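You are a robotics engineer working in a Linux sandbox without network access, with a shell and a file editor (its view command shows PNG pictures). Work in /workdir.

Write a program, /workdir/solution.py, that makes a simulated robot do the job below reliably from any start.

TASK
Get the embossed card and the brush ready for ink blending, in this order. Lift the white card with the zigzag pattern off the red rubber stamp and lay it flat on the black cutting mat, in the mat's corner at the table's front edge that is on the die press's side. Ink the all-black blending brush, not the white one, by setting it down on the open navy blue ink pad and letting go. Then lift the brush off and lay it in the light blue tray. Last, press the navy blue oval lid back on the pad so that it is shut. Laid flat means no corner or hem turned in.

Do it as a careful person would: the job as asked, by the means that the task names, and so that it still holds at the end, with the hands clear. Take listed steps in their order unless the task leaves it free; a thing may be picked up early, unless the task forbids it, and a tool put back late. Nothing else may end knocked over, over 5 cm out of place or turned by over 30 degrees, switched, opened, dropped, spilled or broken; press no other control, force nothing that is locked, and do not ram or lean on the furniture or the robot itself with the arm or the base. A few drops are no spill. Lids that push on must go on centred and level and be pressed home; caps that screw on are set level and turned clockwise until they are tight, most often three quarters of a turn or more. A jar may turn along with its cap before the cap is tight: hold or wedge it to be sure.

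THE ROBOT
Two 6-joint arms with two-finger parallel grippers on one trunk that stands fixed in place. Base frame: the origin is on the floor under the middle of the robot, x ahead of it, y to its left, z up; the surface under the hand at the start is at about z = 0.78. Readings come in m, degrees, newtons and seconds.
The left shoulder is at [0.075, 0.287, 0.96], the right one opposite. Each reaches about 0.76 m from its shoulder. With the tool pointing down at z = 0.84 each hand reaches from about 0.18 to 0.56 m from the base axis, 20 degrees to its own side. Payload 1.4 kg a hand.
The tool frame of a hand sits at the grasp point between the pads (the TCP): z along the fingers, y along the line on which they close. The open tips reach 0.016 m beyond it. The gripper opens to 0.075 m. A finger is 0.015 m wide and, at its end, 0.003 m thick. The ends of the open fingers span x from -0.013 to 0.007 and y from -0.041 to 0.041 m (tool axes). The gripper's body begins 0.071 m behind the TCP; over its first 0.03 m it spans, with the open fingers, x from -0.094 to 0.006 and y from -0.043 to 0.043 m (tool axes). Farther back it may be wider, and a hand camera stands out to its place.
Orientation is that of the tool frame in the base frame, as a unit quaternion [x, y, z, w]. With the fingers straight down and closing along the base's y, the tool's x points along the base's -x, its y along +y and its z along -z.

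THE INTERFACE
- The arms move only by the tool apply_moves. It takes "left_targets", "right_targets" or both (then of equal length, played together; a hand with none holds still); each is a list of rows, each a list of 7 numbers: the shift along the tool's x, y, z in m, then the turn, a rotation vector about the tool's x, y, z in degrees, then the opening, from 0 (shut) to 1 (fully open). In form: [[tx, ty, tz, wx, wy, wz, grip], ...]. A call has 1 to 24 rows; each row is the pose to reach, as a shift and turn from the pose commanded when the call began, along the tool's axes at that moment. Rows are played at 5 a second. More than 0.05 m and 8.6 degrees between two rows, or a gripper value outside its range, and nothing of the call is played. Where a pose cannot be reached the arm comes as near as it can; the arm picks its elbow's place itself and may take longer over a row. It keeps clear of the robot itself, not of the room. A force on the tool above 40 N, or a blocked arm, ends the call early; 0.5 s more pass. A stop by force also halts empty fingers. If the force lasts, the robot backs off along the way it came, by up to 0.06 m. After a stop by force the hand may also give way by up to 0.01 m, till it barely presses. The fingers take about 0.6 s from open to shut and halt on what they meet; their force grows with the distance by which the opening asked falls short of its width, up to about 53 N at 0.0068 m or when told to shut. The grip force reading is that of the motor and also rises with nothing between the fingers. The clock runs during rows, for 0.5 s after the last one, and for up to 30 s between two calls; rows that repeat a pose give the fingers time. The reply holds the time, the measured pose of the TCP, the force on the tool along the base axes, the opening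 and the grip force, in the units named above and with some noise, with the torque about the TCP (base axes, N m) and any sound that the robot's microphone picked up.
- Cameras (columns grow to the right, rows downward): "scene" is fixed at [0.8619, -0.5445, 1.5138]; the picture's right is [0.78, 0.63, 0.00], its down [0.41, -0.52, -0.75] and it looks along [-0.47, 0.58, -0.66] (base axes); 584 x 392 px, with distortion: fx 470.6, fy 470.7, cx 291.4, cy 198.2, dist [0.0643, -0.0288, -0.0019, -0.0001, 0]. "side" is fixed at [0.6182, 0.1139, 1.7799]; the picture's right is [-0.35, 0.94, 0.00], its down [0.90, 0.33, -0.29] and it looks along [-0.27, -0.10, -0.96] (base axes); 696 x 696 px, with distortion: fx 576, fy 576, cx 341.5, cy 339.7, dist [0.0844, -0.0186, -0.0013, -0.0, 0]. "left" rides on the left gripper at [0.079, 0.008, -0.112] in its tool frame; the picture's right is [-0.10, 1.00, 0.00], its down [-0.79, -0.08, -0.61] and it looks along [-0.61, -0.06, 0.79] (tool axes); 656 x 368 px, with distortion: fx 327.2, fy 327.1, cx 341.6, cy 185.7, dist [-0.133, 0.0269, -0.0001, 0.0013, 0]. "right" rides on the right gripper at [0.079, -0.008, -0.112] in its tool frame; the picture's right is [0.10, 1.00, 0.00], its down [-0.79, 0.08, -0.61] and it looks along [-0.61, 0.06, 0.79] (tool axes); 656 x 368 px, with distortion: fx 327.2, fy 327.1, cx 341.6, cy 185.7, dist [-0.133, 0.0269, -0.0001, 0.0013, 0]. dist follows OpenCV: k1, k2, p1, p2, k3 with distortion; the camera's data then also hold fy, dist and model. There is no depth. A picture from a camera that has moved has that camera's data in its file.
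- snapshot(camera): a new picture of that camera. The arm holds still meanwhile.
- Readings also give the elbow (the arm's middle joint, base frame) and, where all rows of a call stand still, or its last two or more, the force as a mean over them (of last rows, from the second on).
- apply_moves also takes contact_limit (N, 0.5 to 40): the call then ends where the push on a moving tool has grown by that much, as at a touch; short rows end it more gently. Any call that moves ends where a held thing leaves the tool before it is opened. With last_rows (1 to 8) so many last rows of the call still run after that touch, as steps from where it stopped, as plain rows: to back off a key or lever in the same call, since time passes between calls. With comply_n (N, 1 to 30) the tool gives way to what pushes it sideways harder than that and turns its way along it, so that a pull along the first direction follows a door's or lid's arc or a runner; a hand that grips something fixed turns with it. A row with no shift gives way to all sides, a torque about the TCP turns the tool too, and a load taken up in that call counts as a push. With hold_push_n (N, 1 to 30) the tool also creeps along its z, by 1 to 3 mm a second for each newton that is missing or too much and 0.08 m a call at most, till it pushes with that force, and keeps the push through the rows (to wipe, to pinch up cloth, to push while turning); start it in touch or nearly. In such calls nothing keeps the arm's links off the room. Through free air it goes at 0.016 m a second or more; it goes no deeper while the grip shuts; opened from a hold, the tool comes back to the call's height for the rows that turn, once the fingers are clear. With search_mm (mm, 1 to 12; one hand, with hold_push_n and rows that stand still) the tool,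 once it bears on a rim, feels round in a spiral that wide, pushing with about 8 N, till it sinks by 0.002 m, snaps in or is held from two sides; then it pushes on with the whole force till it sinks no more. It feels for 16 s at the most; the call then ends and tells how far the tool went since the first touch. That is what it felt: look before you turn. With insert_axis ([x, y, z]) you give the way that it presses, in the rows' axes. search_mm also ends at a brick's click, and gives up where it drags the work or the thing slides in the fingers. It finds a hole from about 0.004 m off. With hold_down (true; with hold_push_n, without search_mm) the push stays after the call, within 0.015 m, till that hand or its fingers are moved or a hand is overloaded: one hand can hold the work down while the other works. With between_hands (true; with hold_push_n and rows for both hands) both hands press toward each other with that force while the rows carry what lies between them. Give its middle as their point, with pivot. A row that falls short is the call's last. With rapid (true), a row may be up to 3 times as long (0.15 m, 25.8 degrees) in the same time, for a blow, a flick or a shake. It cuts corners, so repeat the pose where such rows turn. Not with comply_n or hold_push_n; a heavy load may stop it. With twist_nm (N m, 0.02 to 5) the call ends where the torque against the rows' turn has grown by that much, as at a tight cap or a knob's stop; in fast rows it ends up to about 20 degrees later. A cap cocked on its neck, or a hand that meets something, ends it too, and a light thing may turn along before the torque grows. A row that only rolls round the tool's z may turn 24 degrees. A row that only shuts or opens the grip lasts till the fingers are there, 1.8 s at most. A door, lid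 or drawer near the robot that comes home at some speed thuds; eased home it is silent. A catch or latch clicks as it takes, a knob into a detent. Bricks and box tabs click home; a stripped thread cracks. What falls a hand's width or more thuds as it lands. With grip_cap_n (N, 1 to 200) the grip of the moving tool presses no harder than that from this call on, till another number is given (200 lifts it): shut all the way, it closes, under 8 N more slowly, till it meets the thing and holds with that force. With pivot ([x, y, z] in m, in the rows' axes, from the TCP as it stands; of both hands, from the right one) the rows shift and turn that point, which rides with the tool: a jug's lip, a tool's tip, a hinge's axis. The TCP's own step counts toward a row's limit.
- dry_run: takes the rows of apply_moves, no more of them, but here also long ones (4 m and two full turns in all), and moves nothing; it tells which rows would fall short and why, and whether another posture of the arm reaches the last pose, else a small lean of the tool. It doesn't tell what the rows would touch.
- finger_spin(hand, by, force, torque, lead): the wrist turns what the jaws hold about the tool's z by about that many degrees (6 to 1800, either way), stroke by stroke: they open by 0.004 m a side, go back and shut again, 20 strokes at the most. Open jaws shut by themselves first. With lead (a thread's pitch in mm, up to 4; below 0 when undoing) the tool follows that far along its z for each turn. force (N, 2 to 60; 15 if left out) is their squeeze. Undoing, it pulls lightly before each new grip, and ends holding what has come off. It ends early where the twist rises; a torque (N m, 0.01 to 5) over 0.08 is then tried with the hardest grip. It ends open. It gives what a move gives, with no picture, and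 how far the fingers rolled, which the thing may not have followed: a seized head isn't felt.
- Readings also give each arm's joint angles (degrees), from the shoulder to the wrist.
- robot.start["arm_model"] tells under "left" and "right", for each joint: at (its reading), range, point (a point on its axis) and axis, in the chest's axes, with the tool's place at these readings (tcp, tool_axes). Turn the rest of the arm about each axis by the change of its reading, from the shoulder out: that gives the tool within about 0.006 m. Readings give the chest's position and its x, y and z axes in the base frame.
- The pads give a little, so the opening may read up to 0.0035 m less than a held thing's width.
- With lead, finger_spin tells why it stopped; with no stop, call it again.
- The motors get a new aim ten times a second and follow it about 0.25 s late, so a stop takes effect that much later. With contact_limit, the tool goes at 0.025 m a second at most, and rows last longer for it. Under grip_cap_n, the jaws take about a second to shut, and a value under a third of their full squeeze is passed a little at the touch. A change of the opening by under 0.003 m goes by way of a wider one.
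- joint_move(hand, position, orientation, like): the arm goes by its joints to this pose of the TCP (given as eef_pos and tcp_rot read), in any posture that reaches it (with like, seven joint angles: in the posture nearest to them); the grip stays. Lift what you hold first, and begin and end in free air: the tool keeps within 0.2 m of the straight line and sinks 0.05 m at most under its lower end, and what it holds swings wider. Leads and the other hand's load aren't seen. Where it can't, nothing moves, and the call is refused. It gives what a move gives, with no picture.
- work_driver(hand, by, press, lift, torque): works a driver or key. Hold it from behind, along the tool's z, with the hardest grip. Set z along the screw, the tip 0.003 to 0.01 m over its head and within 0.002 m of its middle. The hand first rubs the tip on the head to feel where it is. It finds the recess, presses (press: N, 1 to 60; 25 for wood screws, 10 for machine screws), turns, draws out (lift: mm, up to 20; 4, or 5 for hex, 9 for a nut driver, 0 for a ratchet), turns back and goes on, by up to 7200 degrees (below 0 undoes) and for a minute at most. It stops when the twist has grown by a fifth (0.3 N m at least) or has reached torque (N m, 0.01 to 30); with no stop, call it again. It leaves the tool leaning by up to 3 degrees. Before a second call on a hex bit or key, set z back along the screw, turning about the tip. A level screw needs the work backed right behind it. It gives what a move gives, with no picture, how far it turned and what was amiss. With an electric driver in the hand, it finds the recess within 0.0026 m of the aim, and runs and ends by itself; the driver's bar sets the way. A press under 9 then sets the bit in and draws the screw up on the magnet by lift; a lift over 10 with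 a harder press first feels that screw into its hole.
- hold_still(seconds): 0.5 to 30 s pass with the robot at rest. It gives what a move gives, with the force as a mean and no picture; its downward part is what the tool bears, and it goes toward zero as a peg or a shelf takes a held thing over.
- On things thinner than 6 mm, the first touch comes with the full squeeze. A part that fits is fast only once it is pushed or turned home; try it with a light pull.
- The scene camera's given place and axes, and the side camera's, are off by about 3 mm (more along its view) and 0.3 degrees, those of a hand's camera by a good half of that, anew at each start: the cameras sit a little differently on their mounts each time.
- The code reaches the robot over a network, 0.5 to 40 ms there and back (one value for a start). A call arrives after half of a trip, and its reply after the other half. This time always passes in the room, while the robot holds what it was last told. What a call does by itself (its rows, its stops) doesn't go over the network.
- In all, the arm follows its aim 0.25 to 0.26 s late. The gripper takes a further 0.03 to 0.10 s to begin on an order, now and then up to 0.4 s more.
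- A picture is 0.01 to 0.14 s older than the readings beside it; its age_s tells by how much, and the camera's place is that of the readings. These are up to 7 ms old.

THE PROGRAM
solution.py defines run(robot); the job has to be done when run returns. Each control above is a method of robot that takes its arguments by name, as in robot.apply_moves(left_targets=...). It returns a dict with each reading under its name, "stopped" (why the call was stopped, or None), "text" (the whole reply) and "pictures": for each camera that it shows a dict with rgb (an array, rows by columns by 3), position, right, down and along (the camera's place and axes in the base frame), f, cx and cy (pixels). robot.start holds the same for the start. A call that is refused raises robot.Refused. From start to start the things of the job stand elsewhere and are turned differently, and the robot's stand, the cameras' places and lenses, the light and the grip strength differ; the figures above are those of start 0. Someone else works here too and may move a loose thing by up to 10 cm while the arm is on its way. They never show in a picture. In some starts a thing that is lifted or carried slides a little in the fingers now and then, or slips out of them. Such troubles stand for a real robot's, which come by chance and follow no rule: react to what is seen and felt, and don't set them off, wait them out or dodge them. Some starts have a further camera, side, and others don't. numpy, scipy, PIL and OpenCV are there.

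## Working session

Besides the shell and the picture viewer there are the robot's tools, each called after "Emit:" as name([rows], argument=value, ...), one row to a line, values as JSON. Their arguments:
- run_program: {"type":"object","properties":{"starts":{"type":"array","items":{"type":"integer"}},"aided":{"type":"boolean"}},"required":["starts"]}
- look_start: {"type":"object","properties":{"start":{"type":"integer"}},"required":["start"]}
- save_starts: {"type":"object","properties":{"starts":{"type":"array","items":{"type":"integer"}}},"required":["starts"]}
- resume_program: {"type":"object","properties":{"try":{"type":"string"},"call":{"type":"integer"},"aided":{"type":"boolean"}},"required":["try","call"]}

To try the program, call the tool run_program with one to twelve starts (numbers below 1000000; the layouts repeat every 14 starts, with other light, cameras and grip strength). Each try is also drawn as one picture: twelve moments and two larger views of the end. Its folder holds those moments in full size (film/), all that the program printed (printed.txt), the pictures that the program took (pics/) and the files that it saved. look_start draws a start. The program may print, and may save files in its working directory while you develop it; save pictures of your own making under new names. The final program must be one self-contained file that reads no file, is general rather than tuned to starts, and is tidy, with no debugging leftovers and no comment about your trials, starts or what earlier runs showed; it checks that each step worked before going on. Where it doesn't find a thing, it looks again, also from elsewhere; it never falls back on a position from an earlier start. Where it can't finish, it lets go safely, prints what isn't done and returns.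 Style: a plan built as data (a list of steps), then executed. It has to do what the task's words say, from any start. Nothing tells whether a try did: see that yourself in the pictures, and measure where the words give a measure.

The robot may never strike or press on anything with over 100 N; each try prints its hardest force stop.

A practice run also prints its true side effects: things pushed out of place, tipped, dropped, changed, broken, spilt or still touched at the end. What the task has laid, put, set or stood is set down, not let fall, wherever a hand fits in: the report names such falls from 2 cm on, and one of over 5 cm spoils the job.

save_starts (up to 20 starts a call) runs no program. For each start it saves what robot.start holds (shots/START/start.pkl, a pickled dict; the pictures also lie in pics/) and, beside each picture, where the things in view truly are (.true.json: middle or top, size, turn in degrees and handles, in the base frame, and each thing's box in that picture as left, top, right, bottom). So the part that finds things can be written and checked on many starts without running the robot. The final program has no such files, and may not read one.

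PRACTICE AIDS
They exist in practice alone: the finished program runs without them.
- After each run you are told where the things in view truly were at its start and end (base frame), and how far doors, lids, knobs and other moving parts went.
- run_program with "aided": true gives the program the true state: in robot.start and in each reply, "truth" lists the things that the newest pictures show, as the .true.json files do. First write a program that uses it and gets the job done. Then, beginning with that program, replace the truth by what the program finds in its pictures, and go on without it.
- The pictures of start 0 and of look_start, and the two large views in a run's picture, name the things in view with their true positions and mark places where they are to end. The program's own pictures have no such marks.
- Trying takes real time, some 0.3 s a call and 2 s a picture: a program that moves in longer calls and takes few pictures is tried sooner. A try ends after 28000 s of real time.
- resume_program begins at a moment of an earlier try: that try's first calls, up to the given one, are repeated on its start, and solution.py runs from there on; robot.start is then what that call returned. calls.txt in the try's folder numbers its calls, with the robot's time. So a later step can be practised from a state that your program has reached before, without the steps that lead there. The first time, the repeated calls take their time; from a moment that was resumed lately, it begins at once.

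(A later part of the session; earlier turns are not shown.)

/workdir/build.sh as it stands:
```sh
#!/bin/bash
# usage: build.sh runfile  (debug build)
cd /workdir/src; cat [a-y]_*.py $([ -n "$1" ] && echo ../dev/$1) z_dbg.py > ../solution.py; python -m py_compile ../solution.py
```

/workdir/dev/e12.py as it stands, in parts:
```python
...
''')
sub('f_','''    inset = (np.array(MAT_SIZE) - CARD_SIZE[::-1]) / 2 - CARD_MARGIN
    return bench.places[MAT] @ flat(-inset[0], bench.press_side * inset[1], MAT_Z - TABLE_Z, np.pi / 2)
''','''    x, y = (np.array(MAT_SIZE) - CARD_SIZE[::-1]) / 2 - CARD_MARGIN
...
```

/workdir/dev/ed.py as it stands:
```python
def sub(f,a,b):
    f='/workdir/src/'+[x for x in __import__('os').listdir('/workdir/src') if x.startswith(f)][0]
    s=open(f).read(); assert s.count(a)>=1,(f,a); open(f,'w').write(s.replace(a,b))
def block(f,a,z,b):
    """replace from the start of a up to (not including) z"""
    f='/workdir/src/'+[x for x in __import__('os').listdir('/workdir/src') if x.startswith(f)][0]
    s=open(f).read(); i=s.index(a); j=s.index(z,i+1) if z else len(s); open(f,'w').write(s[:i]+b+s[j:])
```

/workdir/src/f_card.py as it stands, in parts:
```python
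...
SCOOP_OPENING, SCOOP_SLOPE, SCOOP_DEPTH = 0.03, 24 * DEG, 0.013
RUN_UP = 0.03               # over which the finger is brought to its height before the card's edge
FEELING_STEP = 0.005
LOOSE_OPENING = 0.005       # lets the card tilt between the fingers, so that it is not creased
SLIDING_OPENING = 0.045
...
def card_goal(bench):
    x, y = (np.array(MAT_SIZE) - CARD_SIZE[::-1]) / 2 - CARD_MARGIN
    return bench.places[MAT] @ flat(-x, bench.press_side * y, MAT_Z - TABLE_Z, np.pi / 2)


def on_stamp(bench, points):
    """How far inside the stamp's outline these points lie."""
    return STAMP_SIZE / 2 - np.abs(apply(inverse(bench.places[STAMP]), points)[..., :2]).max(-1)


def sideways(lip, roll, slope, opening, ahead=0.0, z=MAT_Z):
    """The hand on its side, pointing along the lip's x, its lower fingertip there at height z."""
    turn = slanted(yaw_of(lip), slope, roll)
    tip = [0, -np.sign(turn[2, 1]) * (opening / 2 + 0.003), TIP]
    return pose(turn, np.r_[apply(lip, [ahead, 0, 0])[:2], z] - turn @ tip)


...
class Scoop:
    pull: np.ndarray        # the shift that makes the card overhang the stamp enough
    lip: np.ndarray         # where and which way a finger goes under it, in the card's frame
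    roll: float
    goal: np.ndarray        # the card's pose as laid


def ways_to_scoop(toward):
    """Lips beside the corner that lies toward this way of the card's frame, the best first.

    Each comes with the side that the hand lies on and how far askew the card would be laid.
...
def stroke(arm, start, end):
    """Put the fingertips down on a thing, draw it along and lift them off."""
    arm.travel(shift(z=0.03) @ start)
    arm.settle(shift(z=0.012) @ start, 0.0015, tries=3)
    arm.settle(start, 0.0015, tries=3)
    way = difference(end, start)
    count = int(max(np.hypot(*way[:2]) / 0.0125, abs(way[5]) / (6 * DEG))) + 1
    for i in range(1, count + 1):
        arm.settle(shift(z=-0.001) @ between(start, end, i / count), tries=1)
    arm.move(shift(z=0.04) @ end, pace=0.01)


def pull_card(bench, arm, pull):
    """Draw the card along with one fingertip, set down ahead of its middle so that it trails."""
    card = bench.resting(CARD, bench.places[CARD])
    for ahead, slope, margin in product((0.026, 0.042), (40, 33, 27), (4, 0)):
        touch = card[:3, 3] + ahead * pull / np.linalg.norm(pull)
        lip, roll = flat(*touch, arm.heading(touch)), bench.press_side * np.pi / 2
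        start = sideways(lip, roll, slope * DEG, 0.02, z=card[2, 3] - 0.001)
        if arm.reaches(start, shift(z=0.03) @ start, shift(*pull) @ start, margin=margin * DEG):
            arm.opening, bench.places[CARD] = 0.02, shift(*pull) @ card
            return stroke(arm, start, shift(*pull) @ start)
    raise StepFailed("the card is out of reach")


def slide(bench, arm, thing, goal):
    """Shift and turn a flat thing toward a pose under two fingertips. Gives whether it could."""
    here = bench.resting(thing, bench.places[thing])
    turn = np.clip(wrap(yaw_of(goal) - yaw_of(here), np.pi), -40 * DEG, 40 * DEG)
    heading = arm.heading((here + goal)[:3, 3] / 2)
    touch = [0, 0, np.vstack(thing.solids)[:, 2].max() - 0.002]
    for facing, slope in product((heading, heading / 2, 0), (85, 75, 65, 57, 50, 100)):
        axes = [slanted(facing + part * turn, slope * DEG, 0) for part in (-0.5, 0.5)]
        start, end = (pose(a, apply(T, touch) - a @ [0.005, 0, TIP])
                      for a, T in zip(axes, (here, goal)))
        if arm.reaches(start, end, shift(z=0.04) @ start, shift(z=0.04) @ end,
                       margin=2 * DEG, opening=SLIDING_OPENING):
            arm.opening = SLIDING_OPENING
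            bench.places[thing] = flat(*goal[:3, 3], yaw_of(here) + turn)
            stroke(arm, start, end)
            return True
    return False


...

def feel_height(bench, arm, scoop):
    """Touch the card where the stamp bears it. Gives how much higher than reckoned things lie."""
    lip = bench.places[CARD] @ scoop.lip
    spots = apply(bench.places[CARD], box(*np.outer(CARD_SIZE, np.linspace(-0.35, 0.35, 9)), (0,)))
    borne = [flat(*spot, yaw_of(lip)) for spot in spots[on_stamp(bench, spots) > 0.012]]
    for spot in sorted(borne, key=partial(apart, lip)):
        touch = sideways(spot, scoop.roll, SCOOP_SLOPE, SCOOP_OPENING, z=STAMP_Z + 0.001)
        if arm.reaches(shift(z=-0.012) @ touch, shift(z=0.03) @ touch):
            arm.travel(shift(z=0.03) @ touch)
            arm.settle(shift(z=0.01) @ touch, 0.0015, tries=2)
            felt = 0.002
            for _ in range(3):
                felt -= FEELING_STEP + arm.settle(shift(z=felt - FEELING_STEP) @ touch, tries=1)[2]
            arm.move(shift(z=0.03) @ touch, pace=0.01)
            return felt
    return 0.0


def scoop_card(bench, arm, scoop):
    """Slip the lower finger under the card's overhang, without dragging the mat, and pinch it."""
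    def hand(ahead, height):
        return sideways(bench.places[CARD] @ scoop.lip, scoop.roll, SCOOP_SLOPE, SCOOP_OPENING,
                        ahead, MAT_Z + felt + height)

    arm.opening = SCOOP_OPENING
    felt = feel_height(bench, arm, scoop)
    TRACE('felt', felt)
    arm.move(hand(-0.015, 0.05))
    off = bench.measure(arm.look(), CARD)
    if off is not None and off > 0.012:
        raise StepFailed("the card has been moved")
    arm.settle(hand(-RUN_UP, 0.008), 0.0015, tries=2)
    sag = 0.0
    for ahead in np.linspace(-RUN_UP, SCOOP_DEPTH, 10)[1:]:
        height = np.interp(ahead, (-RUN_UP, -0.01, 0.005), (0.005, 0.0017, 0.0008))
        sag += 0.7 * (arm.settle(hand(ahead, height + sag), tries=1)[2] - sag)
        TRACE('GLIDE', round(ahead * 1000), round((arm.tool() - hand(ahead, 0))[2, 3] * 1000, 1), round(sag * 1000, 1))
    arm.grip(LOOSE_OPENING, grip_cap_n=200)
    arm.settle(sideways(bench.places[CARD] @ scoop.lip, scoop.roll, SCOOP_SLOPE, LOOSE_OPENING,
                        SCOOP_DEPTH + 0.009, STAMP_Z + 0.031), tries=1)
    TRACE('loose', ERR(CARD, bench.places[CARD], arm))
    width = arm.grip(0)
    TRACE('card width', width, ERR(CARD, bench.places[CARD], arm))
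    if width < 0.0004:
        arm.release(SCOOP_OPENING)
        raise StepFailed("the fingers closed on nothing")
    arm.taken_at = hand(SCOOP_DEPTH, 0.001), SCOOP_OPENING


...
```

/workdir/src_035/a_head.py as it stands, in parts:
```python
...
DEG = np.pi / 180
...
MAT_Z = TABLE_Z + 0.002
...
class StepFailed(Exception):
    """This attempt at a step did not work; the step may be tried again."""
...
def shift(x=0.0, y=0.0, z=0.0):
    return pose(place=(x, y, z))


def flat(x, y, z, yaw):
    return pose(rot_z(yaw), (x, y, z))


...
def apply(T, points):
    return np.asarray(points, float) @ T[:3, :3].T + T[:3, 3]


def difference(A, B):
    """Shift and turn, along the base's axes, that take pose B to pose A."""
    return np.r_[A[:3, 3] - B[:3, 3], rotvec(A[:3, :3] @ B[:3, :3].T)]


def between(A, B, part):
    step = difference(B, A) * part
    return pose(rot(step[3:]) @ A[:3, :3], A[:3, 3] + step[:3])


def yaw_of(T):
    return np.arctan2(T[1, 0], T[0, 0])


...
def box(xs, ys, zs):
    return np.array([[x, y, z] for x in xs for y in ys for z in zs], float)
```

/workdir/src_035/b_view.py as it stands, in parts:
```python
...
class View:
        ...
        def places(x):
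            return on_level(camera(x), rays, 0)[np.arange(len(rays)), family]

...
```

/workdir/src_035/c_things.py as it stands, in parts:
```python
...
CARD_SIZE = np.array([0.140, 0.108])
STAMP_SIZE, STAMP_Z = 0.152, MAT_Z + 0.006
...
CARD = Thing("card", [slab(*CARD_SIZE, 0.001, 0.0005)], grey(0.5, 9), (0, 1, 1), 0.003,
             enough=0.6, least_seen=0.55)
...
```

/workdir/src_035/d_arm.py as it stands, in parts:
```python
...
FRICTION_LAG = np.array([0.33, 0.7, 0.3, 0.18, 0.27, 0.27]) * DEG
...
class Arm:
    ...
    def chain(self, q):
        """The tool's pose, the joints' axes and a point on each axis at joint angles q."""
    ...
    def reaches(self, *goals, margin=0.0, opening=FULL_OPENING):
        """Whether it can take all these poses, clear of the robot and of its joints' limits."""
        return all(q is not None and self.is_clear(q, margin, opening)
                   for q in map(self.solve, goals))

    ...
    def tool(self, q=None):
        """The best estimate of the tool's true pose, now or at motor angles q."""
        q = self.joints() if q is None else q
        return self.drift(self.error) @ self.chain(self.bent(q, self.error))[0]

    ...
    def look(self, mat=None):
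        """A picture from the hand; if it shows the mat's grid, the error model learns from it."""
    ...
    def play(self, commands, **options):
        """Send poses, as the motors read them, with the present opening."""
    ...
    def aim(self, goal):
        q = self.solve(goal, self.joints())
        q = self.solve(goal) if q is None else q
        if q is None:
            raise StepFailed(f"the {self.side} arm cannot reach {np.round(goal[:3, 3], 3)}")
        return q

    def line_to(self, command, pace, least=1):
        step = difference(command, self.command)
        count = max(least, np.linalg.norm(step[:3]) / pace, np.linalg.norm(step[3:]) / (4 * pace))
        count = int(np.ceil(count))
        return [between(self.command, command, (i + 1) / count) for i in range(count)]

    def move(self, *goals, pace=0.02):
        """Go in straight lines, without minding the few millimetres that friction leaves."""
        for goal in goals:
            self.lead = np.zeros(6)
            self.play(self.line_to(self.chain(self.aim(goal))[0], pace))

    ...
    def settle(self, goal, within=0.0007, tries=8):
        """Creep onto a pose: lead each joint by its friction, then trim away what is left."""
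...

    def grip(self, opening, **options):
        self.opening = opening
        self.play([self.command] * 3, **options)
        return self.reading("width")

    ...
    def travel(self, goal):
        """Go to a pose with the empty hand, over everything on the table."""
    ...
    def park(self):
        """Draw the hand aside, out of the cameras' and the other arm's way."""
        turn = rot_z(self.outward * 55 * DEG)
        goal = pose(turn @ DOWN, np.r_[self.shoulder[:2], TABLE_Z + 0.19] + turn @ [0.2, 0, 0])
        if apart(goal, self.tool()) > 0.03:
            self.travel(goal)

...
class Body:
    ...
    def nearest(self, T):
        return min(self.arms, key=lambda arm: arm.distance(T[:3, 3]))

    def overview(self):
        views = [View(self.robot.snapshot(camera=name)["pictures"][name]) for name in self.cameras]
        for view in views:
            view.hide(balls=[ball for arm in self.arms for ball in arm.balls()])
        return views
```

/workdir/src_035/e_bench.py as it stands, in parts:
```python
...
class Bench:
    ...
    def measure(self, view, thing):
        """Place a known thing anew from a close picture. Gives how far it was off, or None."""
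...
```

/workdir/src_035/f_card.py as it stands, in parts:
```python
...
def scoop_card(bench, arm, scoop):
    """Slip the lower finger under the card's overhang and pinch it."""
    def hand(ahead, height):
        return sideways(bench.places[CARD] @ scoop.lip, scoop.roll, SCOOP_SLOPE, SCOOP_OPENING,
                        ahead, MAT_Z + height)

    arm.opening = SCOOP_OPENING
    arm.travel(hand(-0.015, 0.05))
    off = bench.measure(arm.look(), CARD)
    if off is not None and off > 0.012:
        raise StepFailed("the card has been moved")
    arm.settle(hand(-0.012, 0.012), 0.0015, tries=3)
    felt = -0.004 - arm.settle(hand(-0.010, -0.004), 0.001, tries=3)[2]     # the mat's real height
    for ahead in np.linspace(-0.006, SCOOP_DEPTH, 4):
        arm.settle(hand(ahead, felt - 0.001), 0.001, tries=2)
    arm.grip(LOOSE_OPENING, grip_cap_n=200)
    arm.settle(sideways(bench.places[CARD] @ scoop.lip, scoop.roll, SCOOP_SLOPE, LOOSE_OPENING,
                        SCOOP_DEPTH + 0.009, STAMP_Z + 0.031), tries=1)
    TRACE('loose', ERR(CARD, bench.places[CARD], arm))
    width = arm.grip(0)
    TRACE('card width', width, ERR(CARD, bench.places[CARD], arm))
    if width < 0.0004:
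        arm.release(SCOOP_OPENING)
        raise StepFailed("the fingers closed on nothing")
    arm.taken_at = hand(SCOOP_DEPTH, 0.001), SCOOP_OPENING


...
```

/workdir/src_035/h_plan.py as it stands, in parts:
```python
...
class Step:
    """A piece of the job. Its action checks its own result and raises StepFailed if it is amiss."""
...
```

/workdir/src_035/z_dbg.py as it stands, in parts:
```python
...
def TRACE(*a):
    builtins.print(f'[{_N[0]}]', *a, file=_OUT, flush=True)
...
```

Emit:
run_program(starts=[29,53,101,102,106,108], aided=true)

```text
start 29: the program ran to its end; ended at 105 s after 84 calls; force stops 0; side effects: none; picture: runs/039_start29/film.png
truly, at the start (base frame, m): zigzag card middle [0.742, 0.069, 0.789], its own corners [[0.654, 0.069, 0.789], [0.72, -0.016, 0.788], [0.831, 0.07, 0.789], [0.764, 0.155, 0.789]], 100% lying open; near left corner of the cutting mat top [0.555, 0.105, 0.782], turned -90.0 degrees; blending brush middle [0.245, 0.132, 0.792], turned -43.0 degrees; ink pad middle [0.401, -0.035, 0.787], turned 96.0 degrees; powder tray top [0.332, -0.323, 0.783], turned -167.0 degrees; ink pad lid middle [0.26, -0.1, 0.786], turned -90.0 degrees; heat tool switch middle [0.517, -0.178, 0.838], slid to 0.0 (shut 0.0, open 0.01); powder tray middle [0.332, -0.323, 0.791], turned -167.0 degrees; heat tool middle [0.546, -0.122, 0.808], turned 62.0 degrees; heat tool stand middle [0.543, -0.129, 0.793], turned to -0.0 degrees (shut 0.0, open 80.0); clear press plate middle [0.485, 0.318, 0.781], turned -88.0 degrees; opal powder jar middle [0.675, -0.218, 0.799], turned -152.0 degrees; card offcut middle [0.54, 0.448, 0.78], its own corners [[0.491, 0.448, 0.78], [0.497, 0.425, 0.78], [0.589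, 0.448, 0.78], [0.583, 0.471, 0.78]], 100% lying open; graph paper middle [0.702, -0.128, 0.783], its own corners [[0.63, 0.024, 0.783], [0.574, -0.237, 0.783], [0.774, -0.28, 0.783], [0.83, -0.019, 0.783]], 100% lying open
truly, at the end (base frame, m): zigzag card middle [0.558, 0.11, 0.783], its own corners [[0.502, 0.041, 0.783], [0.61, 0.039, 0.783], [0.613, 0.179, 0.783], [0.505, 0.181, 0.783]], 100% lying open; near left corner of the cutting mat top [0.555, 0.105, 0.782], turned -90.0 degrees; blending brush middle [0.245, 0.132, 0.792], turned -43.0 degrees; ink pad middle [0.401, -0.035, 0.787], turned 96.0 degrees; powder tray top [0.332, -0.323, 0.783], turned -167.0 degrees; powder tray middle [0.332, -0.323, 0.791], turned -167.0 degrees; heatproof tile middle [0.508, -0.505, 0.783], turned -90.0 degrees; clear press plate middle [0.485, 0.318, 0.781], turned -88.0 degrees; ink pad lid middle [0.26, -0.1, 0.786], turned -90.0 degrees; card offcut middle [0.54, 0.448, 0.78], its own corners [[0.491, 0.448, 0.78], [0.497, 0.425, 0.78], [0.589, 0.448, 0.78], [0.583, 0.471, 0.78]], 100% lying open; heat tool cord middle [0.495, -0.691, 0.785]
truly, parts that move: heat tool switch slides from 0 (shut) to 10 (open) mm: 0 at the start, 0 to 0 on the way, 0 at the end; heat tool stand turns from 0 (shut) to 80 (open) degrees: -0 at the start, -0 to -0 on the way, -0 at the end; die press crank turns from 0 (shut) to 1432 (open) degrees: 0 at the start, 0 to 0 on the way, 0 at the end; press bed slides from 0 (shut) to 270 (open) mm: 0 at the start, 0 to 0 on the way, 0 at the end
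All done.

start 53: the program ran to its end; ended at 108 s after 87 calls; force stops 0; side effects: none; picture: runs/039_start53/film.png
truly, at the start (base frame, m): zigzag card middle [0.742, 0.069, 0.789], its own corners [[0.654, 0.069, 0.789], [0.72, -0.016, 0.788], [0.831, 0.07, 0.789], [0.764, 0.155, 0.789]], 100% lying open; near left corner of the cutting mat top [0.555, 0.105, 0.782], turned -90.0 degrees; blending brush middle [0.343, 0.177, 0.792], turned -162.0 degrees; ink pad middle [0.377, -0.055, 0.787], turned 120.0 degrees; powder tray top [0.346, -0.294, 0.783], turned -175.0 degrees; ink pad lid middle [0.26, -0.1, 0.786], turned -90.0 degrees; heat tool switch middle [0.517, -0.178, 0.838], slid to 0.0 (shut 0.0, open 0.01); powder tray middle [0.346, -0.294, 0.791], turned -175.0 degrees; heat tool middle [0.546, -0.122, 0.808], turned 62.0 degrees; heat tool stand middle [0.543, -0.129, 0.793], turned to -0.0 degrees (shut 0.0, open 80.0); clear press plate middle [0.485, 0.318, 0.781], turned -88.0 degrees; opal powder jar middle [0.675, -0.218, 0.799], turned -152.0 degrees; graph paper middle [0.702, -0.128, 0.783], its own corners [[0.63, 0.024, 0.783], [0.574, -0.237, 0.783], [0.774, -0.28, 0.783], [0.83, -0.019, 0.783]], 100% lying open; card offcut middle [0.54, 0.448, 0.78], its own corners [[0.491, 0.448, 0.78], [0.497, 0.425, 0.78], [0.589, 0.448, 0.78], [0.583, 0.471, 0.78]], 100% lying open; cutting mat middle [0.706, -0.102, 0.781], turned -90.0 degrees
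truly, at the end (base frame, m): zigzag card middle [0.559, 0.11, 0.783], its own corners [[0.503, 0.042, 0.783], [0.611, 0.039, 0.783], [0.615, 0.179, 0.783], [0.507, 0.182, 0.783]], 100% lying open; near left corner of the cutting mat top [0.555, 0.105, 0.782], turned -90.0 degrees; blending brush middle [0.343, 0.177, 0.792], turned -162.0 degrees; ink pad middle [0.377, -0.055, 0.787], turned 120.0 degrees; powder tray top [0.346, -0.294, 0.783], turned -175.0 degrees; powder tray middle [0.346, -0.294, 0.791], turned -175.0 degrees; heatproof tile middle [0.508, -0.505, 0.783], turned -90.0 degrees; clear press plate middle [0.485, 0.318, 0.781], turned -88.0 degrees; ink pad lid middle [0.26, -0.1, 0.786], turned -90.0 degrees; card offcut middle [0.54, 0.448, 0.78], its own corners [[0.491, 0.448, 0.78], [0.497, 0.425, 0.78], [0.589, 0.448, 0.78], [0.583, 0.471, 0.78]], 100% lying open; heat tool cord middle [0.496, -0.691, 0.785]
truly, parts that move: heat tool switch slides from 0 (shut) to 10 (open) mm: 0 at the start, 0 to 0 on the way, 0 at the end; heat tool stand turns from 0 (shut) to 80 (open) degrees: -0 at the start, -0 to -0 on the way, -0 at the end; die press crank turns from 0 (shut) to 1432 (open) degrees: 0 at the start, 0 to 0 on the way, 0 at the end; press bed slides from 0 (shut) to 270 (open) mm: 0 at the start, 0 to 0 on the way, 0 at the end
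All done.

start 101: the program ran to its end; ended at 117 s after 95 calls; force stops 0; side effects: none; picture: runs/039_start101/film.png
truly, at the start (base frame, m): zigzag card middle [0.742, 0.069, 0.789], its own corners [[0.654, 0.069, 0.789], [0.72, -0.016, 0.788], [0.831, 0.07, 0.789], [0.764, 0.155, 0.789]], 100% lying open; near left corner of the cutting mat top [0.555, 0.105, 0.782], turned -90.0 degrees; blending brush middle [0.289, 0.082, 0.792], turned 49.0 degrees; ink pad middle [0.385, -0.067, 0.787], turned -98.0 degrees; powder tray top [0.29, -0.309, 0.783], turned 79.0 degrees; ink pad lid middle [0.26, -0.1, 0.786], turned -90.0 degrees; heat tool switch middle [0.517, -0.178, 0.838], slid to 0.0 (shut 0.0, open 0.01); powder tray middle [0.29, -0.309, 0.791], turned 79.0 degrees; heat tool middle [0.546, -0.122, 0.808], turned 62.0 degrees; heat tool stand middle [0.543, -0.129, 0.793], turned to -0.0 degrees (shut 0.0, open 80.0); clear press plate middle [0.485, 0.318, 0.781], turned -88.0 degrees; opal powder jar middle [0.675, -0.218, 0.799], turned -152.0 degrees; card offcut middle [0.54, 0.448, 0.78], its own corners [[0.491, 0.448, 0.78], [0.497, 0.425, 0.78], [0.589, 0.448, 0.78], [0.583, 0.471, 0.78]], 100% lying open; graph paper middle [0.702, -0.128, 0.783], its own corners [[0.63, 0.024, 0.783], [0.574, -0.237, 0.783], [0.774, -0.28, 0.783], [0.83, -0.019, 0.783]], 100% lying open
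truly, at the end (base frame, m): zigzag card middle [0.561, 0.108, 0.783], its own corners [[0.508, 0.038, 0.783], [0.616, 0.039, 0.783], [0.615, 0.179, 0.783], [0.507, 0.178, 0.783]], 100% lying open; near left corner of the cutting mat top [0.555, 0.105, 0.782], turned -90.0 degrees; blending brush middle [0.289, 0.082, 0.792], turned 49.0 degrees; ink pad middle [0.385, -0.067, 0.787], turned -98.0 degrees; powder tray top [0.29, -0.309, 0.783], turned 79.0 degrees; powder tray middle [0.29, -0.309, 0.791], turned 79.0 degrees; heatproof tile middle [0.508, -0.505, 0.783], turned -90.0 degrees; clear press plate middle [0.485, 0.318, 0.781], turned -88.0 degrees; ink pad lid middle [0.26, -0.1, 0.786], turned -90.0 degrees; card offcut middle [0.54, 0.448, 0.78], its own corners [[0.491, 0.448, 0.78], [0.497, 0.425, 0.78], [0.589, 0.448, 0.78], [0.583, 0.471, 0.78]], 100% lying open; heat tool cord middle [0.495, -0.691, 0.785]
truly, parts that move: heat tool switch slides from 0 (shut) to 10 (open) mm: 0 at the start, 0 to 0 on the way, 0 at the end; heat tool stand turns from 0 (shut) to 80 (open) degrees: -0 at the start, -0 to -0 on the way, -0 at the end; press bed slides from 0 (shut) to 270 (open) mm: 0 at the start, 0 to 0 on the way, 0 at the end; die press crank turns from 0 (shut) to 1432 (open) degrees: 0 at the start, 0 to 0 on the way, 0 at the end
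All done.

start 102: the program ran to its end; ended at 107 s after 86 calls; force stops 0; side effects: none; picture: runs/039_start102/film.png
truly, at the start (base frame, m): zigzag card middle [0.742, 0.069, 0.789], its own corners [[0.654, 0.069, 0.789], [0.72, -0.016, 0.788], [0.831, 0.07, 0.789], [0.764, 0.155, 0.789]], 100% lying open; near left corner of the cutting mat top [0.555, 0.105, 0.782], turned -90.0 degrees; blending brush middle [0.377, 0.118, 0.792], turned -15.0 degrees; ink pad middle [0.379, -0.069, 0.787], turned -16.0 degrees; powder tray top [0.302, -0.375, 0.783], turned 159.0 degrees; ink pad lid middle [0.26, -0.1, 0.786], turned -90.0 degrees; heat tool switch middle [0.517, -0.178, 0.838], slid to 0.0 (shut 0.0, open 0.01); powder tray middle [0.302, -0.375, 0.791], turned 159.0 degrees; heat tool middle [0.546, -0.122, 0.808], turned 62.0 degrees; heat tool stand middle [0.543, -0.129, 0.793], turned to -0.0 degrees (shut 0.0, open 80.0); clear press plate middle [0.485, 0.318, 0.781], turned -88.0 degrees; opal powder jar middle [0.675, -0.218, 0.799], turned -152.0 degrees
truly, at the end (base frame, m): zigzag card middle [0.558, 0.111, 0.783], its own corners [[0.504, 0.041, 0.783], [0.612, 0.041, 0.783], [0.612, 0.181, 0.783], [0.504, 0.181, 0.783]], 100% lying open; near left corner of the cutting mat top [0.555, 0.105, 0.782], turned -90.0 degrees; blending brush middle [0.377, 0.118, 0.792], turned -15.0 degrees; ink pad middle [0.379, -0.069, 0.787], turned -16.0 degrees; powder tray top [0.302, -0.375, 0.783], turned 159.0 degrees; powder tray middle [0.302, -0.375, 0.791], turned 159.0 degrees; heatproof tile middle [0.508, -0.505, 0.783], turned -90.0 degrees; clear press plate middle [0.485, 0.318, 0.781], turned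 -88.0 degrees; ink pad lid middle [0.26, -0.1, 0.786], turned -90.0 degrees; card offcut middle [0.54, 0.448, 0.78], its own corners [[0.491, 0.448, 0.78], [0.497, 0.425, 0.78], [0.589, 0.448, 0.78], [0.583, 0.471, 0.78]], 100% lying open; heat tool cord middle [0.495, -0.691, 0.785]
truly, parts that move: heat tool switch slides from 0 (shut) to 10 (open) mm: 0 at the start, 0 to 0 on the way, 0 at the end; heat tool stand turns from 0 (shut) to 80 (open) degrees: -0 at the start, -0 to -0 on the way, -0 at the end; die press crank turns from 0 (shut) to 1432 (open) degrees: 0 at the start, 0 to 0 on the way, 0 at the end; press bed slides from 0 (shut) to 270 (open) mm: 0 at the start, 0 to 0 on the way, 0 at the end
All done.

start 106: the program ran to its end; ended at 115 s after 90 calls; force stops 0; side effects: none; picture: runs/039_start106/film.png
truly, at the start (base frame, m): zigzag card middle [0.792, 0.319, 0.789], its own corners [[0.704, 0.319, 0.789], [0.77, 0.234, 0.788], [0.881, 0.32, 0.789], [0.814, 0.405, 0.789]], 100% lying open; near left corner of the cutting mat top [0.605, 0.355, 0.782], turned -90.0 degrees; blending brush middle [0.421, 0.429, 0.792], turned -178.0 degrees; ink pad middle [0.457, 0.223, 0.787], turned -87.0 degrees; powder tray top [0.348, -0.106, 0.783], turned 60.0 degrees; ink pad lid middle [0.31, 0.15, 0.786], turned -90.0 degrees; powder tray middle [0.348, -0.106, 0.791], turned 60.0 degrees; heat tool switch middle [0.567, 0.072, 0.838], slid to 0.0 (shut 0.0, open 0.01); heat tool middle [0.596, 0.128, 0.808], turned 62.0 degrees; heat tool stand middle [0.593, 0.121, 0.793], turned to -0.0 degrees (shut 0.0, open 80.0); heatproof tile middle [0.558, -0.255, 0.783], turned -90.0 degrees; clear press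 plate middle [0.535, 0.568, 0.781], turned -88.0 degrees
truly, at the end (base frame, m): zigzag card middle [0.605, 0.361, 0.783], its own corners [[0.557, 0.287, 0.783], [0.665, 0.296, 0.783], [0.653, 0.435, 0.783], [0.546, 0.426, 0.783]], 100% lying open; near left corner of the cutting mat top [0.605, 0.355, 0.782], turned -90.0 degrees; blending brush middle [0.421, 0.429, 0.792], turned -178.0 degrees; ink pad middle [0.457, 0.223, 0.787], turned -87.0 degrees; powder tray top [0.348, -0.106, 0.783], turned 60.0 degrees; ink pad lid middle [0.31, 0.15, 0.786], turned -90.0 degrees; heat tool cord middle [0.546, -0.441, 0.785]; clear press plate middle [0.535, 0.568, 0.781], turned -88.0 degrees; powder tray middle [0.348, -0.106, 0.791], turned 60.0 degrees
truly, parts that move: heat tool switch slides from 0 (shut) to 10 (open) mm: 0 at the start, 0 to 0 on the way, 0 at the end; heat tool stand turns from 0 (shut) to 80 (open) degrees: -0 at the start, -0 to -0 on the way, -0 at the end
All done.

start 108: the program ran to its end; ended at 121 s after 99 calls; force stops 0; side effects: none; picture: runs/039_start108/film.png
truly, at the start (base frame, m): zigzag card middle [0.547, 0.574, 0.789], its own corners [[0.484, 0.511, 0.789], [0.592, 0.498, 0.788], [0.609, 0.637, 0.789], [0.501, 0.65, 0.789]], 100% lying open; near left corner of the cutting mat top [0.389, 0.467, 0.782], turned -45.0 degrees; blending brush middle [0.279, 0.375, 0.792], turned -63.0 degrees; ink pad middle [0.382, 0.252, 0.787], turned -50.0 degrees; powder tray top [0.507, -0.076, 0.783], turned 71.0 degrees; powder tray middle [0.507, -0.076, 0.791], turned 71.0 degrees; clear press plate middle [0.189, 0.568, 0.781], turned -43.0 degrees; heat tool middle [0.543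, 0.3, 0.808], turned 107.0 degrees; ink pad lid middle [0.325, 0.113, 0.786], turned -45.0 degrees; heat tool stand middle [0.546, 0.293, 0.793], turned to -0.0 degrees (shut 0.0, open 80.0); heat tool switch middle [0.562, 0.24, 0.838], slid to 0.0 (shut 0.0, open 0.01); die storage board middle [0.325, 0.696, 0.781], turned -47.0 degrees; lattice cover die middle [0.327, 0.697, 0.782], turned -49.0 degrees; rubber background stamp middle [0.499, 0.6, 0.785], turned -38.0 degrees; card offcut middle [0.136, 0.699, 0.78], its own corners [[0.101, 0.664, 0.78], [0.122, 0.652, 0.78], [0.171, 0.733, 0.78], [0.15, 0.746, 0.78]], 100% lying open; cutting mat middle [0.642, 0.427, 0.781], turned -45.0 degrees
truly, at the end (base frame, m): zigzag card middle [0.384, 0.473, 0.783], its own corners [[0.398, 0.386, 0.783], [0.472, 0.465, 0.783], [0.37, 0.56, 0.783], [0.296, 0.481, 0.783]], 100% lying open; near left corner of the cutting mat top [0.389, 0.467, 0.782], turned -45.0 degrees; blending brush middle [0.279, 0.375, 0.792], turned -63.0 degrees; ink pad middle [0.382, 0.252, 0.787], turned -50.0 degrees; powder tray top [0.507, -0.076, 0.783], turned 71.0 degrees; clear press plate middle [0.189, 0.568, 0.781], turned -43.0 degrees; card offcut middle [0.136, 0.699, 0.78], its own corners [[0.101, 0.664, 0.78], [0.122, 0.652, 0.78], [0.171, 0.733, 0.78], [0.15, 0.746, 0.78]], 100% lying open; die storage board middle [0.325, 0.696, 0.781], turned -47.0 degrees; lattice cover die middle [0.327, 0.697, 0.782], turned -49.0 degrees; rubber background stamp middle [0.499, 0.6, 0.785], turned -38.0 degrees; die press crank middle [0.264, 0.853, 0.915], turned to 0.0 degrees (shut 0.0, open 1432.0); ink pad lid middle [0.325, 0.113, 0.786], turned -45.0 degrees; heat tool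 middle [0.543, 0.3, 0.808], turned 107.0 degrees; heat tool stand middle [0.546, 0.293, 0.793], turned to -0.0 degrees (shut 0.0, open 80.0); press bed middle [0.06, 0.866, 0.825], slid to 0.0 (shut 0.0, open 0.27)
truly, parts that move: heat tool stand turns from 0 (shut) to 80 (open) degrees: -0 at the start, -0 to -0 on the way, -0 at the end; heat tool switch slides from 0 (shut) to 10 (open) mm: 0 at the start, 0 to 0 on the way, 0 at the end; die press crank turns from 0 (shut) to 1432 (open) degrees: 0 at the start, 0 to 0 on the way, 0 at the end; press bed slides from 0 (shut) to 270 (open) mm: 0 at the start, 0 to 0 on the way, 0 at the end
All done.
```

```bash
cd /workdir/dev; cat > gl.sh <<'EOF'
python ms3.py $1 1; for d in ../runs/$1*; do echo $d $(grep -o '] felt.*\|DEPTH.*' $d/out.txt | cut -c1-14) " GLIDE" $(grep GLIDE $d/out.txt | awk '{printf "%s:%s(%s) ",$3,$4,$5}'); grep 'card width\|\] over' $d/out.txt | cut -c1-140; done
EOF
bash gl.sh 039; grep -h 'card width\|\] over' ../runs/037*/out.txt
```

```text
039_start101 _side 0.06mm/4.2
039_start102 _side 0.02mm/4.4
039_start106 _side 0.01mm/1.7
039_start108 _side 0.06mm/2.4
039_start29 _side 0.03mm/3.1
039_start53 _side 0.03mm/2.8
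../runs/039_start101 ] felt 0.00183 DEPTH 3.7  GLIDE -25:4.4(-0.2) -20:3.2(-0.0) -16:2.6(-0.0) -11:2.3(-0.3) -6:2.2(-0.8) -1:0.4(-0.3) 3:1.1(-0.4) 8:0.9(-0.5) 13:0.5(-0.3)
[71] card width 0.0013 at [0.7   0.079 0.789] 39 ERR [ -8.7   9.6 -13.8] -4.3 z [0.819 0.783 0.791 0.822]
[76] over at [0.557 0.111 0.782] 90 ERR [ -5.7   3.5 -32.7] -1.1 z [0.84  0.794 0.79  0.84 ]
../runs/039_start102 ] felt -0.0013 DEPTH 5.7  GLIDE -25:3.3(0.7) -20:3.0(0.9) -16:3.3(0.5) -11:2.7(-0.1) -6:0.8(0.3) -1:0.6(0.7) 3:1.8(0.1) 8:1.0(-0.1) 13:0.6(0.1)
[62] card width 0.0012 at [0.696 0.077 0.787] 39 ERR [ -9.9   7.7 -18.1] -3.6 z [0.825 0.783 0.79  0.827]
[67] over at [0.555 0.108 0.781] 90 ERR [ -7.8   0.2 -35.9] -0.0 z [0.842 0.795 0.791 0.842]
../runs/039_start106 ] felt -0.0006 DEPTH 5.9  GLIDE -25:4.6(-0.3) -20:4.0(-0.7) -16:2.9(-0.8) -11:1.4(-0.5) -6:1.4(-0.5) -1:1.2(-0.5) 3:1.4(-0.9) 8:0.4(-0.6) 13:0.5(-0.3)
[66] card width 0.0015 at [0.748 0.324 0.786] 38 ERR [-11.2   1.5 -15.5] -7.2 z [0.822 0.786 0.789 0.813]
[71] over at [0.606 0.358 0.782] 90 ERR [ -0.6  -3.  -41.7] -5.6 z [0.858 0.809 0.79  0.841]
../runs/039_start108 ] felt 0.00770 DEPTH 1.6  GLIDE -25:1.9(1.6) -20:5.4(0.2) -16:0.1(2.0) -11:3.5(0.9) -6:-0.2(2.0) -1:1.0(2.1) 3:3.9(0.0) 8:-0.1(0.7) 13:0.7(0.7)
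[64] card width 0.001 at [0.519 0.553 0.791] 81 ERR [-11.4  -3.6 -11.4] -8.4 z [0.82  0.783 0.79  0.819]
[69] over at [0.386 0.477 0.787] 135 ERR [  7.7   2.5 -30.2] -7.0 z [0.846 0.8   0.787 0.838]
../runs/039_start29 ] felt -0.0035 DEPTH 6.6  GLIDE -25:3.3(0.7) -20:5.2(-0.6) -16:2.6(-0.6) -11:1.2(-0.1) -6:1.9(-0.4) -1:0.6(-0.0) 3:1.4(-0.4) 8:0.9(-0.4) 13:0.3(-0.1)
[61] card width 0.0013 at [0.705 0.085 0.787] 37 ERR [ -2.8  15.  -19.1] -2.3 z [0.826 0.784 0.79  0.828]
[66] over at [0.561 0.114 0.782] 90 ERR [ -1.4   3.8 -35. ] 1.2 z [0.843 0.796 0.792 0.843]
../runs/039_start53 ] felt 0.00422 DEPTH 1.2  GLIDE -25:2.8(1.0) -20:2.6(1.6) -16:3.3(1.1) -11:3.3(0.1) -6:2.3(-0.5) -1:0.3(0.1) 3:1.7(-0.5) 8:0.5(-0.3) 13:1.1(-0.5)
[64] card width 0.0012 at [0.698 0.081 0.789] 38 ERR [-10.1  10.5 -13.3] -3.2 z [0.819 0.783 0.791 0.821]
[69] over at [0.557 0.112 0.783] 90 ERR [ -5.7   1.5 -26.6] -0.4 z [0.836 0.789 0.783 0.834]
[86] card width 0.0013 at [0.696 0.08  0.789] 37 ERR [-10.   11.8 -13.4] -6.1 z [0.817 0.783 0.791 0.821]
[94] over at [0.557 0.111 0.782] 90 ERR [ -6.7   4.8 -31.4] -2.3 z [0.838 0.792 0.79  0.839]
[75] card width 0.0012 at [0.695 0.077 0.787] 39 ERR [ -9.9   6.1 -17. ] -3.3 z [0.821 0.783 0.79  0.824]
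[83] over at [0.555 0.108 0.781] 90 ERR [ -6.3  -2.1 -35.4] -0.0 z [0.841 0.794 0.791 0.842]
```

```bash
cd /workdir && grep -n "slide(\|stroke(" src/*.py && python - <<'EOF'
import sys; sys.path.insert(0,'dev')
from ed import *
sub('d_','''    def grip(self, opening, **options):''','''    def glide(self, goals):
        """Creep through a row of poses with one lead throughout, trimming only the height."""
        way = self.aim(goals[-1]) - self.aim(goals[0])
        self.lead, trim = np.clip(way / DEG, -1, 1) * FRICTION_LAG, 0.0
        for goal in goals:
            command = self.chain(self.aim(goal) + self.lead)[0]
            self.play(self.line_to(shift(z=trim) @ command, 0.005, least=2))
            trim += 0.7 * (goal - self.tool())[2, 3]
            TRACE('GLIDE', round((goal - goals[-1])[2, 3] * 1000 + 0.8, 1), round((self.tool() - goals[-1])[2, 3] * 1000 + 0.8, 1), round(trim * 1000, 1))

    def touch_down(self, goal):
        """Set the fingertips lightly on a thing. Gives how much higher than reckoned it lies."""
        self.travel(shift(z=0.03) @ goal)
        self.settle(shift(z=0.012) @ goal, 0.0015, tries=3)
        felt, step = 0.003, 0.005
        for _ in range(3):
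            felt -= step + self.settle(shift(z=felt - step) @ goal, tries=1)[2]
        TRACE('felt', felt)
        return felt

    def grip(self, opening, **options):''')
sub('f_','FEELING_STEP = 0.005\n','')
sub('f_','''    goal: np.ndarray        # the card's pose as laid
''','''    goal: np.ndarray        # the card's pose as laid
    felt: float = 0.0       # how much higher than reckoned the lower fingertip finds things

    def hand(self, lip, opening, ahead, z, slope=SCOOP_SLOPE):
        return sideways(lip, self.roll, slope, opening, ahead, z + self.felt)
''')
block('f_','''    arm.travel(shift(z=0.03) @ start)''','''    way = difference(end, start)''','''    press = shift(z=arm.touch_down(start) - 0.004)
''')
sub('f_','arm.settle(shift(z=-0.001) @ between(start, end, i / count), tries=1)','arm.settle(press @ between(start, end, i / count), tries=1)')
sub('f_','z=card[2, 3] - 0.001)','z=card[2, 3] + 0.001)')
sub('f_','''if arm.reaches(start, shift(z=0.03) @ start, shift(*pull) @ start, margin=margin * DEG):''','''if arm.reaches(start, shift(z=0.03) @ start, shift(*pull) @ start, margin=margin * DEG):''')
sub('f_','np.vstack(thing.solids)[:, 2].max() - 0.002]','np.vstack(thing.solids)[:, 2].max()]')
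block('f_','def feel_height','''    TRACE('loose\'''','''def feel_height(bench, arm, scoop):
    """Touch the card where the stamp bears it, with the hand turned as it is for scooping."""
    lip = bench.places[CARD] @ scoop.lip
    spots = apply(bench.places[CARD], box(*np.outer(CARD_SIZE, np.linspace(-0.35, 0.35, 9)), (0,)))
    borne = [flat(*spot, yaw_of(lip)) for spot in spots[on_stamp(bench, spots) > 0.012]]
    for spot in sorted(borne, key=partial(apart, lip)):
        touch = scoop.hand(spot, SCOOP_OPENING, 0, STAMP_Z + 0.001)
        if arm.reaches(shift(z=-0.012) @ touch, shift(z=0.03) @ touch):
            scoop.felt = arm.touch_down(touch)
            return arm.move(shift(z=0.03) @ touch, pace=0.01)
    return arm.travel(scoop.hand(lip, SCOOP_OPENING, 0, MAT_Z + 0.05))


def scoop_card(bench, arm, scoop):
    """Slip the lower finger under the card's overhang, without dragging the mat, and pinch it."""
    def hand(ahead, height, opening=SCOOP_OPENING):
        return scoop.hand(bench.places[CARD] @ scoop.lip, opening, ahead, MAT_Z + height)

    arm.opening = SCOOP_OPENING
    feel_height(bench, arm, scoop)
    arm.move(hand(-0.015, 0.05))
    off = bench.measure(arm.look(), CARD)
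    if off is not None and off > 0.012:
        raise StepFailed("the card has been moved")
    arm.settle(hand(-RUN_UP, 0.007), 0.0015, tries=2)
    run = np.linspace(0.005 - RUN_UP, SCOOP_DEPTH, 9)
    heights = np.interp(run, (-RUN_UP, -0.01, 0.005), (0.005, 0.0017, 0.0008))
    arm.glide(list(map(hand, run, heights)))
    arm.grip(LOOSE_OPENING, grip_cap_n=200)
    arm.settle(hand(SCOOP_DEPTH + 0.009, 0.037, LOOSE_OPENING), tries=1)
''')
sub('f_','''        return sideways(lip, scoop.roll, slope, 0, SCOOP_DEPTH, z)''','''        return scoop.hand(lip, 0, SCOOP_DEPTH, z, slope)''')
sub('f_','arm.taken_at = hand(SCOOP_DEPTH, 0.001), SCOOP_OPENING','arm.taken_at = hand(SCOOP_DEPTH, 0.003), SCOOP_OPENING')
EOF
sed -n '/^def stroke/,/^def lay_card/p' src/f_card.py; grep -n -B12 -A8 "slide(" src/g_carry.py
```

```text
src/f_card.py:80:def stroke(arm, start, end):
src/f_card.py:101:            return stroke(arm, start, shift(*pull) @ start)
src/f_card.py:105:def slide(bench, arm, thing, goal):
src/f_card.py:119:            stroke(arm, start, end)
src/f_card.py:236:        if not slide(bench, arm, CARD, goal):
src/g_carry.py:318:    if not any(slide(bench, arm, LID, goal) for goal in goals[:8]):
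def stroke(arm, start, end):
    """Put the fingertips down on a thing, draw it along and lift them off."""
    press = shift(z=arm.touch_down(start) - 0.004)
    way = difference(end, start)
    count = int(max(np.hypot(*way[:2]) / 0.0125, abs(way[5]) / (6 * DEG))) + 1
    for i in range(1, count + 1):
        arm.settle(press @ between(start, end, i / count), tries=1)
    arm.move(shift(z=0.04) @ end, pace=0.01)


def pull_card(bench, arm, pull):
    """Draw the card along with one fingertip, set down ahead of its middle so that it trails."""
    card = bench.resting(CARD, bench.places[CARD])
    for ahead, slope, margin in product((0.026, 0.042), (40, 33, 27), (4, 0)):
        touch = card[:3, 3] + ahead * pull / np.linalg.norm(pull)
        lip, roll = flat(*touch, arm.heading(touch)), bench.press_side * np.pi / 2
        start = sideways(lip, roll, slope * DEG, 0.02, z=card[2, 3] + 0.001)
        if arm.reaches(start, shift(z=0.03) @ start, shift(*pull) @ start, margin=margin * DEG):
            arm.opening, bench.places[CARD] = 0.02, shift(*pull) @ card
            return stroke(arm, start, shift(*pull) @ start)
    raise StepFailed("the card is out of reach")


def slide(bench, arm, thing, goal):
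    """Shift and turn a flat thing toward a pose under two fingertips. Gives whether it could."""
    here = bench.resting(thing, bench.places[thing])
    turn = np.clip(wrap(yaw_of(goal) - yaw_of(here), np.pi), -40 * DEG, 40 * DEG)
    heading = arm.heading((here + goal)[:3, 3] / 2)
    touch = [0, 0, np.vstack(thing.solids)[:, 2].max()]
    for facing, slope in product((heading, heading / 2, 0), (85, 75, 65, 57, 50, 100)):
        axes = [slanted(facing + part * turn, slope * DEG, 0) for part in (-0.5, 0.5)]
        start, end = (pose(a, apply(T, touch) - a @ [0.005, 0, TIP])
                      for a, T in zip(axes, (here, goal)))
        if arm.reaches(start, end, shift(z=0.04) @ start, shift(z=0.04) @ end,
                       margin=2 * DEG, opening=SLIDING_OPENING):
            arm.opening = SLIDING_OPENING
            bench.places[thing] = flat(*goal[:3, 3], yaw_of(here) + turn)
            stroke(arm, start, end)
            return True
    return False


def look_at_card(bench, arm):
    bench.find(STAMP)
    bench.measure(bench.inspect(arm, CARD), STAMP)


def feel_height(bench, arm, scoop):
    """Touch the card where the stamp bears it, with the hand turned as it is for scooping."""
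    lip = bench.places[CARD] @ scoop.lip
    spots = apply(bench.places[CARD], box(*np.outer(CARD_SIZE, np.linspace(-0.35, 0.35, 9)), (0,)))
    borne = [flat(*spot, yaw_of(lip)) for spot in spots[on_stamp(bench, spots) > 0.012]]
    for spot in sorted(borne, key=partial(apart, lip)):
        touch = scoop.hand(spot, SCOOP_OPENING, 0, STAMP_Z + 0.001)
        if arm.reaches(shift(z=-0.012) @ touch, shift(z=0.03) @ touch):
            scoop.felt = arm.touch_down(touch)
            return arm.move(shift(z=0.03) @ touch, pace=0.01)
    return arm.travel(scoop.hand(lip, SCOOP_OPENING, 0, MAT_Z + 0.05))


def scoop_card(bench, arm, scoop):
    """Slip the lower finger under the card's overhang, without dragging the mat, and pinch it."""
    def hand(ahead, height, opening=SCOOP_OPENING):
        return scoop.hand(bench.places[CARD] @ scoop.lip, opening, ahead, MAT_Z + height)

    arm.opening = SCOOP_OPENING
    feel_height(bench, arm, scoop)
    arm.move(hand(-0.015, 0.05))
    off = bench.measure(arm.look(), CARD)
    if off is not None and off > 0.012:
        raise StepFailed("the card has been moved")
    arm.settle(hand(-RUN_UP, 0.007), 0.0015, tries=2)
    run = np.linspace(0.005 - RUN_UP, SCOOP_DEPTH, 9)
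    heights = np.interp(run, (-RUN_UP, -0.01, 0.005), (0.005, 0.0017, 0.0008))
    arm.glide(list(map(hand, run, heights)))
    arm.grip(LOOSE_OPENING, grip_cap_n=200)
    arm.settle(hand(SCOOP_DEPTH + 0.009, 0.037, LOOSE_OPENING), tries=1)
    TRACE('loose', ERR(CARD, bench.places[CARD], arm))
    width = arm.grip(0)
    TRACE('card width', width, ERR(CARD, bench.places[CARD], arm))
    if width < 0.0004:
        arm.release(SCOOP_OPENING)
        raise StepFailed("the fingers closed on nothing")
    arm.taken_at = hand(SCOOP_DEPTH, 0.003), SCOOP_OPENING


def lay_card(bench, arm, scoop):
306-    arm.travel(shift(z=0.03) @ top)
307-    arm.settle(shift(z=0.005) @ top, 0.001, tries=4)
308-    push_home(arm, most)
309-    arm.move(shift(z=0.03) @ top)
310-    bench.inspect(arm, LID, top[:3, :3])
311-
312-
313-def draw_lid_out(bench):
314-    """Slide the lid away from what leaves the open hand no room: the stand, the pad or the tray."""
315-    arm = bench.body.nearest(bench.find(LID))
316-    bench.inspect(arm, LID)
317-    goals = [T for _, T in bench.free_places(LID, (PAD, TRAY)) if T[0, 3] > STAND_FRONT + 0.11]
318:    if not any(slide(bench, arm, LID, goal) for goal in goals[:8]):
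319-        raise StepFailed("the lid is out of reach")
320-
321-
322-def lid_is_on(bench, within=0.015, tilt=np.pi):
323-    return apart(bench.find(LID), bench.find(PAD)) < within and tilt_of(bench.find(LID)) < tilt
324-
325-
326-def set_lid_on(bench):
```

```bash
cd /workdir && python - <<'EOF'
import sys; sys.path.insert(0,'dev')
from ed import *
sub('f_','''            return arm.move(shift(z=0.03) @ touch, pace=0.01)
    return arm.travel(scoop.hand(lip, SCOOP_OPENING, 0, MAT_Z + 0.05))
''','''            arm.move(shift(z=0.03) @ touch, pace=0.01)
            return
''')
sub('f_','    arm.move(hand(-0.015, 0.05))','    arm.travel(hand(-0.015, 0.05))')
EOF
cat > dev/r_card2.py <<'EOF'


def last_look(bench):
    for arm in bench.body.arms: arm.park()
    bench.body.overview()
def mess(bench):
    arm = bench.body.nearest(card_goal(bench))
    TRACE('MESS', slide(bench, arm, CARD, card_goal(bench) @ flat(0.015, 0.02, 0, 0.25)))
PLAN = PLAN[:4] + [Step('look', last_look, 1), Step('mess', mess, 1), PLAN[3], Step('look', last_look, 1), Step('lid', draw_lid_out, 1), Step('look', last_look, 1)]
EOF
./build.sh r_card2.py
```

```text
(no output)
```

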